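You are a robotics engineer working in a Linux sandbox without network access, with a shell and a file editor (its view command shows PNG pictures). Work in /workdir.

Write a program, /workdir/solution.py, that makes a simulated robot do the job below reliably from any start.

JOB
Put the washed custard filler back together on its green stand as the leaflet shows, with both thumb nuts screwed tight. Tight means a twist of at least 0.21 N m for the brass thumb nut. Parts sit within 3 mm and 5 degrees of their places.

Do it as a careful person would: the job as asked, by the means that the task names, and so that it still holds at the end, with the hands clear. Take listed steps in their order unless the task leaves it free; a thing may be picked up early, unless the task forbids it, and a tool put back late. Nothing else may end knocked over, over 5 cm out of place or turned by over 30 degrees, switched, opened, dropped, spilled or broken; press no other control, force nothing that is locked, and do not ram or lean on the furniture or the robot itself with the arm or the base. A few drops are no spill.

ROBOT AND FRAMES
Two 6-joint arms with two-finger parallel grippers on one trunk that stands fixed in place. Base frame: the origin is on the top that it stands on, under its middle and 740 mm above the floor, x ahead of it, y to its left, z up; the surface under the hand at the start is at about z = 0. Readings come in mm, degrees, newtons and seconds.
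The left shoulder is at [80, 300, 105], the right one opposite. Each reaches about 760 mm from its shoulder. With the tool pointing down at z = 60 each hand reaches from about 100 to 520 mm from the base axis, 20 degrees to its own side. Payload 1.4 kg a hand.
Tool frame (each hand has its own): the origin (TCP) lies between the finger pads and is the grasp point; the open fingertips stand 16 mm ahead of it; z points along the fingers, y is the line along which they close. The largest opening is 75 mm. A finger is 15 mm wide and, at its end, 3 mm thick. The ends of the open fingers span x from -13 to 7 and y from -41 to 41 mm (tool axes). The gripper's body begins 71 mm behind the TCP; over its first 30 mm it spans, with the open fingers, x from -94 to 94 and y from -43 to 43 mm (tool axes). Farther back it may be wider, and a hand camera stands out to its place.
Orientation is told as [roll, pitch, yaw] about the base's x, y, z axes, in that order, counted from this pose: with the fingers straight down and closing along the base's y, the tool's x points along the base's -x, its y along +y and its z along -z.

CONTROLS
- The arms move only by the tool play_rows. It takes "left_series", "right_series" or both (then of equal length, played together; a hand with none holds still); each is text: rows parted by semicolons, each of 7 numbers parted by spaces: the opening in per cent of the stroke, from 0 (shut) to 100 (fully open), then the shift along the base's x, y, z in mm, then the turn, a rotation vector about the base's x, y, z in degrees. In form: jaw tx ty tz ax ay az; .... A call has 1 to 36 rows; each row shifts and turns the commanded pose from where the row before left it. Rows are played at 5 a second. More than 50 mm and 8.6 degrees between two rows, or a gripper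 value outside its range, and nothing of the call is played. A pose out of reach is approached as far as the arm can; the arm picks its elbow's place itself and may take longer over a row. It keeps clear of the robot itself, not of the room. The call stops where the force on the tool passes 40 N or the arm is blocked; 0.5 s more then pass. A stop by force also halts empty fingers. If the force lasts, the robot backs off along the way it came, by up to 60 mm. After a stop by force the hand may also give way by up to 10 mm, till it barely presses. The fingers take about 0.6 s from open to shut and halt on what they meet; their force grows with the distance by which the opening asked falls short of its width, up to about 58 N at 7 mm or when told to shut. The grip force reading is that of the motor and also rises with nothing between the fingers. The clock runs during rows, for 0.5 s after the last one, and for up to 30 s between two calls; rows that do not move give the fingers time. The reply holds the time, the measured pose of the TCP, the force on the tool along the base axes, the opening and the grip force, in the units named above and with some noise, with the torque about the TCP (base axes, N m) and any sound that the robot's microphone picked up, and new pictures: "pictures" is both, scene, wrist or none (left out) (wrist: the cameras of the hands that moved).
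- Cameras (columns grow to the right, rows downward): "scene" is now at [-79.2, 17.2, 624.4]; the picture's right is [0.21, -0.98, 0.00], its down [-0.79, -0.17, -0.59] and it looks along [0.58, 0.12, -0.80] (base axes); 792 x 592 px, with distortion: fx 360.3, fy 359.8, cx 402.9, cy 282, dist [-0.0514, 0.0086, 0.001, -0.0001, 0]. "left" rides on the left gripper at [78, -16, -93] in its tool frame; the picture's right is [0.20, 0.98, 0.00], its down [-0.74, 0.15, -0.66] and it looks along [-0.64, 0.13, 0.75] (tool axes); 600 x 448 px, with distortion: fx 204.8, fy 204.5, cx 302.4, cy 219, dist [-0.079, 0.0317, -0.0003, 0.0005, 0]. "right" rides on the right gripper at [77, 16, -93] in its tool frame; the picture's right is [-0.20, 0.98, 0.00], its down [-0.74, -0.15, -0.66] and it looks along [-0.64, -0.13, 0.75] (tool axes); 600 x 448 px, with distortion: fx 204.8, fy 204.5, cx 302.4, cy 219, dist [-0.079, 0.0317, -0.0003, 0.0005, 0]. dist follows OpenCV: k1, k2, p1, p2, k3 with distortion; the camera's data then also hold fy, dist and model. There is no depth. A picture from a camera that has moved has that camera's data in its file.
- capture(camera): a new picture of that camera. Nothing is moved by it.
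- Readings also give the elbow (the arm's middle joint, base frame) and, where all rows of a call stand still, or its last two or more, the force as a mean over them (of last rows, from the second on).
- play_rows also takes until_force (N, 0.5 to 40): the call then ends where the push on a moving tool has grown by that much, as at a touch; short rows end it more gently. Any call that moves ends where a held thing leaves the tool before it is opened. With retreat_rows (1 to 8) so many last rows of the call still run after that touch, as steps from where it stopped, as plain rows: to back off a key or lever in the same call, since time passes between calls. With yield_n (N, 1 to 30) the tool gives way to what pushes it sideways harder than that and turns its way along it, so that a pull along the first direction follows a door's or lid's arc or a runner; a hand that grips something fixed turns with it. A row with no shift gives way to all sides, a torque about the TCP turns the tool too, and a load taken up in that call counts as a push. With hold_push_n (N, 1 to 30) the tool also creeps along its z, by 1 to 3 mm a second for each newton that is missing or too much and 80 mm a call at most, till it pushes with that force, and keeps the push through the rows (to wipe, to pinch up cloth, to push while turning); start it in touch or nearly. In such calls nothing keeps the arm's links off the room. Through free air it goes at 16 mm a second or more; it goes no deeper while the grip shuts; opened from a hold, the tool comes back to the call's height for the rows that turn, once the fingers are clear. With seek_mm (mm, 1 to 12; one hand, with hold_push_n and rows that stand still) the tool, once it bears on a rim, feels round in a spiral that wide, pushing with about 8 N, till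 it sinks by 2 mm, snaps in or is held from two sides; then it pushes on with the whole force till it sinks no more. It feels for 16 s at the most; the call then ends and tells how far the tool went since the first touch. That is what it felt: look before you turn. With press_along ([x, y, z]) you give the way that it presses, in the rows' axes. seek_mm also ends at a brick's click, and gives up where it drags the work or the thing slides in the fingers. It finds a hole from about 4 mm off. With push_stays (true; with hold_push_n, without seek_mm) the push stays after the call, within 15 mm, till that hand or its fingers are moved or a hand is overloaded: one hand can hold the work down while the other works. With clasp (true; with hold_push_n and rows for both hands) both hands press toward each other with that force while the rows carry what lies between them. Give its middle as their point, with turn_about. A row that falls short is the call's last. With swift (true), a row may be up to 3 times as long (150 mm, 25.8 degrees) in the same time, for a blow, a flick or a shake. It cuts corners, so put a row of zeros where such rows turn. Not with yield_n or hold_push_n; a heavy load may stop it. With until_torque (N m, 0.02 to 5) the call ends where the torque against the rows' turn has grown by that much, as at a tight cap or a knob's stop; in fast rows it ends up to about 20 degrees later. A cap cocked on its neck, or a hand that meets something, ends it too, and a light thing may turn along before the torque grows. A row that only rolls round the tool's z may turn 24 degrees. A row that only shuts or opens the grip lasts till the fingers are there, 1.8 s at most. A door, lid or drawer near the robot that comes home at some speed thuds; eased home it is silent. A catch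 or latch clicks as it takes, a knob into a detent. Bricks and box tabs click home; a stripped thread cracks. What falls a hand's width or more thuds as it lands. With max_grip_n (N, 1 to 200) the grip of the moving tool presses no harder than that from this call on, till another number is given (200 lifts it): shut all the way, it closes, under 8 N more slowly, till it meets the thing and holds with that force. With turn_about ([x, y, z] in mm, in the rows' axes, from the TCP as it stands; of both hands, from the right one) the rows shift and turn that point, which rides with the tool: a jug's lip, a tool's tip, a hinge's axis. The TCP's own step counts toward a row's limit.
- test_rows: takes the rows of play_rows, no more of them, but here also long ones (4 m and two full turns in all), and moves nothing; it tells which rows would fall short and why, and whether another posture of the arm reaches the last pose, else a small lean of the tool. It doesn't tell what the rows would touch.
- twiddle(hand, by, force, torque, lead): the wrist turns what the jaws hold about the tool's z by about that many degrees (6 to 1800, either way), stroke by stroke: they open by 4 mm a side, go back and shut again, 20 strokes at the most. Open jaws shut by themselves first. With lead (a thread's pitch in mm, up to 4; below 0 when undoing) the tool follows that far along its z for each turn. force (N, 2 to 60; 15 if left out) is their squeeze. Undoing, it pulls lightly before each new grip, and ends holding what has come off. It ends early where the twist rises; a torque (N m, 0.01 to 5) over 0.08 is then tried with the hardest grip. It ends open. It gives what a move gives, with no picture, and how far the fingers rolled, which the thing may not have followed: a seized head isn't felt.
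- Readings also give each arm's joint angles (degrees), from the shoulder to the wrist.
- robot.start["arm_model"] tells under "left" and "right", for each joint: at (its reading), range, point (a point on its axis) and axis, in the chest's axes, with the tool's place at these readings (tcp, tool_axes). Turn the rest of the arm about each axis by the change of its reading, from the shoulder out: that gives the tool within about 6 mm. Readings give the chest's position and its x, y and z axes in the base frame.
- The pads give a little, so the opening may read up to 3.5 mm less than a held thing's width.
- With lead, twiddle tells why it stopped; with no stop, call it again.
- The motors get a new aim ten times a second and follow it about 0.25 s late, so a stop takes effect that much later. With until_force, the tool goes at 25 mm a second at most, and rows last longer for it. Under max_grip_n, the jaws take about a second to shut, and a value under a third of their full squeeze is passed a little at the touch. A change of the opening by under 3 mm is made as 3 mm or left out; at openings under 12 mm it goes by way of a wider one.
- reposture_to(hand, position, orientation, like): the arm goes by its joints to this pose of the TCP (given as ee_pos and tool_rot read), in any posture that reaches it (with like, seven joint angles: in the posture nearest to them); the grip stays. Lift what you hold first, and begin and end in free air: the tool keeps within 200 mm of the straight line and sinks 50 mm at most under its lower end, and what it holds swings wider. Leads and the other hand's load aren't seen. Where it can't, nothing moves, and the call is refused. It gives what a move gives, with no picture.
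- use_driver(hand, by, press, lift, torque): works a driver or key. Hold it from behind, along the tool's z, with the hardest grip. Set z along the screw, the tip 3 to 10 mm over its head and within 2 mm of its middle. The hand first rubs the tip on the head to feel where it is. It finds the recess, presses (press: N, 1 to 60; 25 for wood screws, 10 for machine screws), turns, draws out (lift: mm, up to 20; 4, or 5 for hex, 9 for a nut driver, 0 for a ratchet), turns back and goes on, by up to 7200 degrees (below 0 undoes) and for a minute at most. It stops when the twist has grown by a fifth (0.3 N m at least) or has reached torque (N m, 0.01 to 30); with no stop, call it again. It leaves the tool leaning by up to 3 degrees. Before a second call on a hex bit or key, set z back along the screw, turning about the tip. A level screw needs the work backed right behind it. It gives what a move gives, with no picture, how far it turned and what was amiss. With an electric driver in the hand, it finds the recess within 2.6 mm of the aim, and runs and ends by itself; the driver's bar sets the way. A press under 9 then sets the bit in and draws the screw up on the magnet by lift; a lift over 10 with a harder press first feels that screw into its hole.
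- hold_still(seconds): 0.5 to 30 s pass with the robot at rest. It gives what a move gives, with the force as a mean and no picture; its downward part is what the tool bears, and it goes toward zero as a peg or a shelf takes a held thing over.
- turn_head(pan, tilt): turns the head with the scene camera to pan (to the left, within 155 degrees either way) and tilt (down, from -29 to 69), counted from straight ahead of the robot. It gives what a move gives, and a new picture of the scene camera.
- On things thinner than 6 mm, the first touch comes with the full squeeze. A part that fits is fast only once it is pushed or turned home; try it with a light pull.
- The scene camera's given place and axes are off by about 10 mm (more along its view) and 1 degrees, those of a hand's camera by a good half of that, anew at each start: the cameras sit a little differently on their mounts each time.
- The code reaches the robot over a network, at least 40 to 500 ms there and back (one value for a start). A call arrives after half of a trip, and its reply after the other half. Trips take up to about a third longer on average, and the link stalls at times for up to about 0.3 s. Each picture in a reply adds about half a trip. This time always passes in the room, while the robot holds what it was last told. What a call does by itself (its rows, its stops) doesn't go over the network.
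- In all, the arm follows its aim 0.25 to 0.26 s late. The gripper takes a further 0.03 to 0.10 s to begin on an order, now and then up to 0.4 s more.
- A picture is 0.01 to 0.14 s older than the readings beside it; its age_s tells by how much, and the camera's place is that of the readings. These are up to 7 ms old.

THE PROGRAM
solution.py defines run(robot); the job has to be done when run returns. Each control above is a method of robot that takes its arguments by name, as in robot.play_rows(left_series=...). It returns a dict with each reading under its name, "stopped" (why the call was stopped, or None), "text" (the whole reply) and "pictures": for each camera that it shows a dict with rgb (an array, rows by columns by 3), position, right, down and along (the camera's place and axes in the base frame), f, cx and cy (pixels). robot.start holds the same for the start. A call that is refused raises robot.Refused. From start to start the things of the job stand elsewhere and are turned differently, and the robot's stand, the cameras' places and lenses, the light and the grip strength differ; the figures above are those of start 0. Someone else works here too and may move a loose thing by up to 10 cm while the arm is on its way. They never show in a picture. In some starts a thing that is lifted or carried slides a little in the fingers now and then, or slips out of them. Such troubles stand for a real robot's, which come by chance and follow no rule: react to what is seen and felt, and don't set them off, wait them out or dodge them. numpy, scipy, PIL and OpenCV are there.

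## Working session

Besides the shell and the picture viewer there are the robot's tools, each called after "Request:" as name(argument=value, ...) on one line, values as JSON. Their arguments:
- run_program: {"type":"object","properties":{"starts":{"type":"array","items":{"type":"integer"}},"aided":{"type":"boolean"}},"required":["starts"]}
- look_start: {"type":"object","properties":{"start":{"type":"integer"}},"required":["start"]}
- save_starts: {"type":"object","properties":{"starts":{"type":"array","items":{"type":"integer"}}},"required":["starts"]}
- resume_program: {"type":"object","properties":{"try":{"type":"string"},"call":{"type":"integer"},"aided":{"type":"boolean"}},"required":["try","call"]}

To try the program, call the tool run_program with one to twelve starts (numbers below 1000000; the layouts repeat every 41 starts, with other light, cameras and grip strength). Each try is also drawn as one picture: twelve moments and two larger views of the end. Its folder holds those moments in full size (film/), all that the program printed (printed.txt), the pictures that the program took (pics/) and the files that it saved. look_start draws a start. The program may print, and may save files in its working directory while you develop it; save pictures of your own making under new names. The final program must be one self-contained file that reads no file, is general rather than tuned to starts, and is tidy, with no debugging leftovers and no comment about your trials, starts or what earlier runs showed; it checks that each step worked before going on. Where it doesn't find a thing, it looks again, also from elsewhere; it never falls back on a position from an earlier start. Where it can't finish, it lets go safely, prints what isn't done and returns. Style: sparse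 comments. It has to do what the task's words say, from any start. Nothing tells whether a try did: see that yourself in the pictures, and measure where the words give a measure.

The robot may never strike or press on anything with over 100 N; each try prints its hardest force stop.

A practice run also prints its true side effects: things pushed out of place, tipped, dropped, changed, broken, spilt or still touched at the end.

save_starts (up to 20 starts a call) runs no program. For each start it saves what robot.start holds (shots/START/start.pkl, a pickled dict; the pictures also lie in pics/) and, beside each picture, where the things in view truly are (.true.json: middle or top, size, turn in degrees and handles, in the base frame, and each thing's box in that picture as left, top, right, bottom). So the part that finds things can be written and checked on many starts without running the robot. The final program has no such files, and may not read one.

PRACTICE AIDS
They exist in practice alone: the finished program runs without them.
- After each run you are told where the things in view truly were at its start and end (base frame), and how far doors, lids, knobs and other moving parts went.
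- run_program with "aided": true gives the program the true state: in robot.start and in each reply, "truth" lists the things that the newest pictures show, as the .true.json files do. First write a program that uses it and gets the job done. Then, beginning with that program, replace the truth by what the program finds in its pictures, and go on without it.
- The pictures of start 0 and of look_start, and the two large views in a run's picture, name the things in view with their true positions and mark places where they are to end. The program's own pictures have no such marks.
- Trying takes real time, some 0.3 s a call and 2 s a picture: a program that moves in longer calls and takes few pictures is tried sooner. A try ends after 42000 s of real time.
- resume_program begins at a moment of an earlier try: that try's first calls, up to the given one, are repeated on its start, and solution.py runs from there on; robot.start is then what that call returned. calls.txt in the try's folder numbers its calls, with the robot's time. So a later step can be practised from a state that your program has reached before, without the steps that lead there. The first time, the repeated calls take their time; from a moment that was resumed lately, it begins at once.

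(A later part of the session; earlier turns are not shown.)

```bash
cd /workdir && ls && wc -l src/*.py
```

```text
__pycache__
all.sh
ba.py
base.py
body.py
build.py
cal.py
cal2.py
crop.py
crop2.py
dbg.py
det.py
ed.py
fitkin.py
g1.py
g2.py
g3.py
g4.py
g5.py
g6.py
geo.py
grip.pkl
kin.py
last.sh
lib.py
mont.py
off.py
pics
plays.py
prof.py
prof2.py
prof3.py
prof4.py
runs
sfm.py
shots
sim.py
solution.py
src
src_old43
start0
t1.py
t2.py
t3.py
t4.py
t5.py
tab.py
views0.pkl
vis.py
   99 src/dev.py
  120 src/p1_geo.py
  192 src/p2_shapes.py
  229 src/p3_vision.py
  297 src/p4_rig.py
  237 src/p5_world.py
  260 src/p6_plan.py
  260 src/p7_job.py
   13 src/x1.py
   45 src/x2.py
 1752 total
```

```bash
cd /workdir && cat src/p1_geo.py src/p2_shapes.py
```

```text
"""Puts the custard filler together on its stand.

Parts are found by fitting their outlines to the pictures. The stand doubles as the gauge by
which the errors of arms and cameras are learned. Units are mm and degrees throughout.
"""
from collections import namedtuple
from functools import lru_cache
from itertools import permutations, product

import cv2
import numpy as np
from scipy.spatial import ConvexHull
from scipy.spatial.transform import Rotation

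RNG = np.random.default_rng(0)
UP = np.array([0., 0., 1.])


# ---------------------------------------------------------------- poses

def pose(p=(0, 0, 0), R=np.eye(3)):
    M = np.eye(4)
    M[:3, :3], M[:3, 3] = R, p
    return M


def inverse(M):
    return pose(-M[:3, :3].T @ M[:3, 3], M[:3, :3].T)


def apply(M, X):
    return np.asarray(X, float) @ M[:3, :3].T + M[:3, 3]


def about(axis, angle):
    c, s = np.cos(np.radians(angle)), np.sin(np.radians(angle))
    i, j = (axis + 1) % 3, (axis + 2) % 3
    R = np.eye(3)
    R[i, i], R[i, j], R[j, i], R[j, j] = c, -s, s, c
    return R


def turn(vector):
    return Rotation.from_rotvec(vector, degrees=True).as_matrix()


def nudge(M, d):
    """M shifted by d[:3] and turned by d[3:] about its own origin, in the outer axes."""
    return pose(M[:3, 3] + d[:3], turn(d[3:]) @ M[:3, :3])


def offset(A, B):
    """The d for which nudge(B, d) is A."""
    spin = Rotation.from_matrix(A[:3, :3] @ B[:3, :3].T).as_rotvec(degrees=True)
    return np.r_[A[:3, 3] - B[:3, 3], spin]


def shifted(M, d):
    return pose(M[:3, 3] + d, M[:3, :3])


def heading(v):
    return np.degrees(np.arctan2(v[1], v[0]))


def lean(M):
    return np.degrees(np.arccos(np.clip(M[2, 2], -1, 1)))


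def length(v):
    return np.linalg.norm(v, axis=-1)


def spread(*sigmas):
    return np.diag(np.square(np.array(sigmas, float)))


# ---------------------------------------------------------------- kinematics

SIDES = {'left': 1, 'right': -1}
FLIP = np.diag([-1., 1., -1.])
TCP = np.array([-44, 0, -166.3])
FOREARM = np.array([245., 0., 60.])
Q_MIN = np.array([-144., -84., 22., -84., 6., -114.7])
Q_MAX = np.array([169., 114., 171., 84.8, 174., 114.7])


def links(side, q):
    """Poses of upper arm, forearm, wrist and tool."""
    R = about(2, -side * q[0])
    upper = pose([60, 300 * side, 105] + 20 * R[:, 0], R @ about(1, q[1]))
    fore = pose(apply(upper, 264 * UP), R @ about(1, q[1] + q[2] - 90))
    wrist = pose(apply(fore, FOREARM), R @ about(1, q[1] + q[2] + q[3] - 180))
    R = wrist[:3, :3] @ about(0, side * (q[4] - 90)) @ about(2, side * q[5])
    return upper, fore, wrist, pose(apply(wrist, -74 * UP) + R @ TCP, R @ FLIP)


def forward(side, q):
    return links(side, q)[3]


def joints(side, M):
    """Joint angles for tool poses (..., 4, 4); NaN beyond the arm's length."""
    R = M[..., :3, :3] @ FLIP
    w = M[..., :3, 3] - R @ TCP - [60, 300 * side, 105]
    swing = np.arctan2(w[..., 1], w[..., 0])
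    c, s = np.cos(swing)[..., None], np.sin(swing)[..., None]
    outward, across = c * R[..., 0, :] + s * R[..., 1, :], c * R[..., 1, :] - s * R[..., 0, :]
    pitch = np.arctan2(outward[..., 2], R[..., 2, 2])
    x = np.hypot(w[..., 0], w[..., 1]) - 20 + 74 * np.sin(pitch)
    z = w[..., 2] + 74 * np.cos(pitch)
    fore = length(FOREARM)
    k = (x * x + z * z - 264 ** 2 - fore ** 2) / (2 * 264 * fore)
    bend = np.arccos(np.where(abs(k) < 1, k, np.nan))
    shoulder = np.arctan2(x, z) - np.arctan2(fore * np.sin(bend), 264 + fore * np.cos(bend))
    elbow = bend + np.arctan2(FOREARM[2], FOREARM[0])
    return np.degrees(np.stack([
        -side * swing, shoulder, elbow, pitch + np.pi - shoulder - elbow,
        np.pi / 2 - side * np.arcsin(np.clip(across[..., 2], -1, 1)),
        side * np.arctan2(across[..., 0], across[..., 1])], -1))


# ---------------------------------------------------------------- shapes

def ring(r, z, y=0):
    a = np.linspace(0, 2 * np.pi, int(np.clip(2 * r, 10, 32)), endpoint=False)
    return np.c_[r * np.cos(a), y + r * np.sin(a), z + 0 * a, -np.sin(a), np.cos(a), 0 * a]


def line(a, b, step=7):
    a, d = np.array(a, float), np.subtract(b, a)
    n = int(np.clip(length(d) / step, 1, 40))
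    return np.c_[a + np.outer((np.arange(n) + .5) / n, d), np.tile(d / length(d), (n, 1))]


def border(half_x, half_y, z, corner=3):
    x, y = half_x - corner, half_y - corner
    return [line([s * half_x, -y, z], [s * half_x, y, z]) for s in (-1, 1)] + \
           [line([-x, s * half_y, z], [x, s * half_y, z], 4) for s in (-1, 1)]


def box(xs, ys, zs):
    return np.array(list(product(xs, ys, zs)), float)


def turned(profile, y=0):
    return [(*a, *b, y) for a, b in zip(profile, profile[1:]) if b[1] > a[1]]


def skin(corners, step):
    """Points spread over the convex hull of the corners."""
    points = []
    for a, b, c in corners[ConvexHull(corners).simplices]:
        n = int(length(np.array([a - b, b - c, c - a])).max() / step * 2) + 1
        i, j = np.triu_indices(n + 1)
        points.append(a + np.outer(i, b - a) / n + np.outer(n - j, c - a) / n)
    points = np.vstack(points)
    first = np.unique(np.round(points / step), axis=0, return_index=True)[1]
    return np.vstack([corners, points[first]])


class Shape:
    """Upright cones (r0, z0, r1, z1, y) and convex hulls, with the edges that a camera sees."""

    def __init__(self, cones=(), hulls=(), edges=(), colour=None, painted=None, clear=False, step=8):
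        self.cones = np.array(cones, float).reshape(-1, 5)
        self.planes = [np.unique(ConvexHull(h).equations.round(6), axis=0) for h in hulls]
        self.edges = np.vstack([np.zeros((0, 6)), *edges])
        self.colour, self.painted, self.clear = colour, painted or self, clear
        rims = [np.vstack([ring(r0, z0, y), ring(r1, z1, y)])[:, :3] for r0, z0, r1, z1, y in cones]
        self.pieces, self.step = [*rims, *hulls], step
        self.corners = np.vstack(self.pieces)
        self.low, self.high = self.corners.min(0), self.corners.max(0)
        self.centre, self.radius = (self.low + self.high) / 2, length(self.high - self.low) / 2
        self.probes = RNG.uniform(self.low - 9, self.high + 9, (260, 3))

    @lru_cache(maxsize=None)
    def surface(self):
        return np.vstack([skin(piece, self.step) for piece in self.pieces])

    def gap(self, X):
        gaps = [(X @ p[:, :3].T + p[:, 3]).max(1) for p in self.planes]
        for r0, z0, r1, z1, y in self.cones:
            out = np.hypot(X[:, 0], X[:, 1] - y) - np.interp(X[:, 2], (z0, z1), (r0, r1))
            over = np.maximum(z0 - X[:, 2], X[:, 2] - z1)
            gaps.append(np.where((out > 0) & (over > 0), np.hypot(out, over), np.maximum(out, over)))
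        return np.min(gaps, 0)

    def hides(self, X, eye, margin=-.15):
        D = eye - X + 1e-7
        hit = np.zeros(len(X), bool)
        for p in self.planes:
            rate = D @ p[:, :3].T
            t = (margin - X @ p[:, :3].T - p[:, 3]) / rate
            hit |= np.where(rate < 0, t, 0).max(1).clip(0) < np.where(rate > 0, t, 1).min(1).clip(None, 1)
        if len(self.cones):
            r0, z0, r1, z1, y = self.cones.T[:, :, None]
            ends = (z0 - margin - X[:, 2]) / D[:, 2], (z1 + margin - X[:, 2]) / D[:, 2]
            near, far = np.minimum(*ends).clip(0), np.maximum(*ends).clip(None, 1)
            slope, x, y = (r1 - r0) / (z1 - z0), X[:, 0], X[:, 1] - y
            r, dr = r0 + margin + slope * (X[:, 2] - z0), slope * D[:, 2]
            a, b = D[:, 0] ** 2 + D[:, 1] ** 2 - dr ** 2, x * D[:, 0] + y * D[:, 1] - r * dr
            t = np.array([near, far, np.clip(-b / a.clip(1e-9), near, far)])
            hit |= ((near < far) & (((a * t + 2 * b) * t).min(0) + x * x + y * y < r * r)).any(0)
        return hit

    def outline(self, eye):
        """Points and directions of the edges and silhouettes that can be seen from eye."""
        curves = [self.edges]
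        for r0, z0, r1, z1, y in self.cones:
            e = eye - [0, y, 0]
            c = (r0 + (r1 - r0) * (e[2] - z0) / (z1 - z0)) / np.hypot(*e[:2])
            if abs(c) < .9 and z1 - z0 > 3:
                for a in np.arctan2(e[1], e[0]) + np.arccos(c) * np.array([-1, 1]):
                    d = np.array([np.cos(a), np.sin(a), 0])
                    curves.append(line(d * r0 + [0, y, z0], d * r1 + [0, y, z1], 3))
        curves = np.vstack(curves)
        return curves if self.clear else curves[~self.hides(curves[:, :3], eye)]


def lathe(profile, rings=(), **more):
    return Shape(turned(profile), edges=[ring(*p) for p in rings], **more)


def strip(half_x, half_y, height, holes, colour, corner=3):
    edges = [edge for z in (0, height) for edge in border(half_x, half_y, z, corner) + [ring(r, z, y) for r, y in holes]]
    return Shape(hulls=[box((-half_x, half_x), (-half_y, half_y), (0, height))], edges=edges, colour=colour)


STATIONS, STUDS = (-76, 0, 76), (-122, 122)
SHELF, STUD_TOP = 80, 168
FOOT = box((-55, 55), (-140, 140), (0, 8))
STAND = Shape(
    [c for y in STUDS for c in turned([(9, 8), (9, 66), (4, 66), (4, 167), (3, STUD_TOP)], y)],
    [FOOT, box((-27, 27), (-136, 136), (66, SHELF))],
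    border(55, 140, 0, 14) + border(55, 140, 8, 14) + border(27, 136, 66) + border(27, 136, SHELF)
    + [ring(11.5, SHELF, y) for y in STATIONS] + [ring(3, STUD_TOP, y) for y in STUDS],
    'green', Shape(hulls=[FOOT]))
STUD_HOLES = [(4.4, y) for y in STUDS]
PISTON_HEAD = [(14, 0), (16, 4), (16, 13), (6, 13), (6, 33.4), (21, 33.4), (21, 42.5)]
SHAPES = {
    'gasket': strip(26, 136, 4, [(11.9, y) for y in STATIONS] + STUD_HOLES, 'blue'),
    'plate': strip(26, 136, 6, [(16.5, y) for y in STATIONS] + STUD_HOLES, 'steel'),
    'bar': strip(14, 100, 18, [(4.8, y) for y in STATIONS], 'walnut', 8),
    'nozzle': lathe([(6, 0), (11.5, 16), (11.5, 36), (16, 36), (16, 48), (14.3, 51)],
                    [(6, 0), (16, 36), (14.3, 51), (14.3, 51), (5.9, 51), (5.9, 51), (5.9, 51)], colour='white'),
    'valve': lathe([(2, 0), (3.6, 3.3), (3.6, 21.7), (8.8, 21.7), (8.8, 32.6), (7, 34.8)],
                   [(2, 0), (8.8, 21.7), (8.8, 32.6), (7, 34.8)], colour='red'),
    'barrel': lathe([(21.5, 0), (21.5, 62)], [(21.5, 0), (21.5, 62), (17.8, 62)], colour='amber'),
    'nut': lathe([(8.8, 0), (8.8, 5), (14, 5), (14, 17)], [(8.8, 0), (14, 5), (14, 17), (4.2, 17), (4.2, 17)],
                 colour='brass'),
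    'piston': lathe(PISTON_HEAD + [(8, 42.5), (8, 69.5), (4.2, 69.5), (4.2, 84), (2.2, 87)],
                    [(14, 0), (16, 13), (21, 33.4), (21, 42.5), (8, 42.5), (8, 69.5)],
                    colour='black', painted=lathe(PISTON_HEAD)),
    'rack': strip(55.5, 100, 46, [], 'beech'),
}

# Each row: which finger (0 is the body), then both ends of an edge of the right gripper.
GRIPPER_EDGES = np.array([
    (-1, 8.3, -1.0, 9.7, 8.2, -4.3, -8.7), (-1, 7.7, -5.2, -12.4, 6.7, -23.5, -53.1),
    (-1, -7.7, 0.8, 10.5, -51.1, -2.1, -36.6), (-1, 3.7, -0.1, 15.1, -4.7, -0.1, 14.9),
    (1, 1.5, 0, 14.4, -12.6, 0.1, 4.6), (1, -17.4, 0.2, -1.7, -50.1, 2.5, -36.6),
    (1, 8.3, 2.5, 9.4, 7.9, 6.6, -12.6), (1, 6.9, 8.1, -15.5, 3.6, 27.3, -54.3),
    (1, 6.3, 25.2, -55.8, 6.4, 25.2, -62.3), (-1, 6.6, -22.5, -57, 7.3, -21.7, -70.4),
    (0, -10.2, 4.1, -66.7, -12.2, 27.8, -66.2), (0, -7.2, -41.4, -82.9, -7.2, -41.5, -86.9),
    (0, -8.1, 36, -81.4, -9.8, 36.4, -84.9)])
# Sections of a finger: z, its x range, its thickness.
FINGER = [(15.5, (-6, 6), 2.5), (9, (-10, 8.3), 3), (-11, (-26, 8.3), 7), (-55, (-68, 8), 27), (-72, (-90, 8), 27)]
PAD = np.array([0., 0., 9.])
MOUNTS = {1: pose([76.5, -16.4, -94.4], turn([-34.36, -27.94, 74.7])),
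          -1: pose([77.9, 15.8, -94.0], turn([-29.5, -36.23, 96.82]))}


@lru_cache(maxsize=None)
def fingers(opening):
    sections = [[box(xs, (s * opening / 2, s * (opening / 2 + thick)), [z]) for z, xs, thick in FINGER]
                for s in (-1, 1)]
    return Shape(hulls=[np.vstack(part) for f in sections for part in (f[:3], f[2:])], step=7)


@lru_cache(maxsize=None)
def palm(side):
    barrel = np.vstack([ring(30, -90)[::3, :3], ring(30, -190)[::3, :3]]) - [44, 0, 0]
    return Shape(hulls=[box((-94, 8), (-43, 43), (-90, -66)), barrel], step=10)


@lru_cache(maxsize=None)
def camera(side):
    body = apply(MOUNTS[side], box((-15, 15), (-15, 15), (-28, 2)))
    return Shape(hulls=[body, np.vstack([body[0::2] / 2 + body.mean(0) / 2, box([-16], (-8, 8), (-150, -100))])])


def gripper_edges(side, opening):
    shift = np.outer(GRIPPER_EDGES[:, 0], [0, opening / 2, 0])
    ends = [(GRIPPER_EDGES[:, k:k + 3] + shift) * [1, -side, 1] for k in (1, 4)]
    return Shape(hulls=[np.vstack(ends)], edges=[line(a, b, 2.5) for a, b in zip(*ends)], clear=True)


LINKS = [Shape(hulls=[box((-34, 34), (-36, 36), (-30, 230)), box((-42, 42), (-48, 48), (190, 305))], step=22),
         Shape(hulls=[box((-35, 75), (-45, 45), (-35, 98)), box((60, 275), (-32, 32), (28, 92))], step=22),
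         Shape(hulls=[box((-36, 36), (-36, 36), (-105, 30))], step=16)]
PEDESTAL = Shape([(44, 0, 44, 50, 0), (52, 50, 52, 135, 0)], [box((-38, 38), (-102, 102), (0, 12))])
MAST = Shape([(46, 0, 46, 25, 0)], [np.vstack([box((-25, 25), (-25, 25), [0]), box((-130, -60), (-30, 30), [560])])])
RAILS = Shape(hulls=[box((-125, 100), (y - 10, y + 10), (0, 16)) for y in (-38, 38)], colour='beech', edges=[
    line([-125, y, 16], [100, y, 16]) for y in (-48, -28, 28, 48)] + [
    line([x, y - 9, 16], [x, y + 9, 16], 3) for x in (-125, 100) for y in (-38, 38)])
LEAFLET = Shape(
    hulls=[np.vstack([box((0, 190), (-212, 212), [0]), box((152, 162), (-212, 212), [264])])], clear=True,
    edges=[line([x, -208, z], [x, 208, z]) for x, z in ((0, 0), (152, 264))]
    + [line([0, y, 0], [152, y, 264]) for y in (-212, 212)])
WALL = Shape(hulls=[box((-500, 500), (0, 60), (0, 700))])
DOT = Shape(hulls=[box((-1, 1), (-1, 1), (-1, 1))])
```

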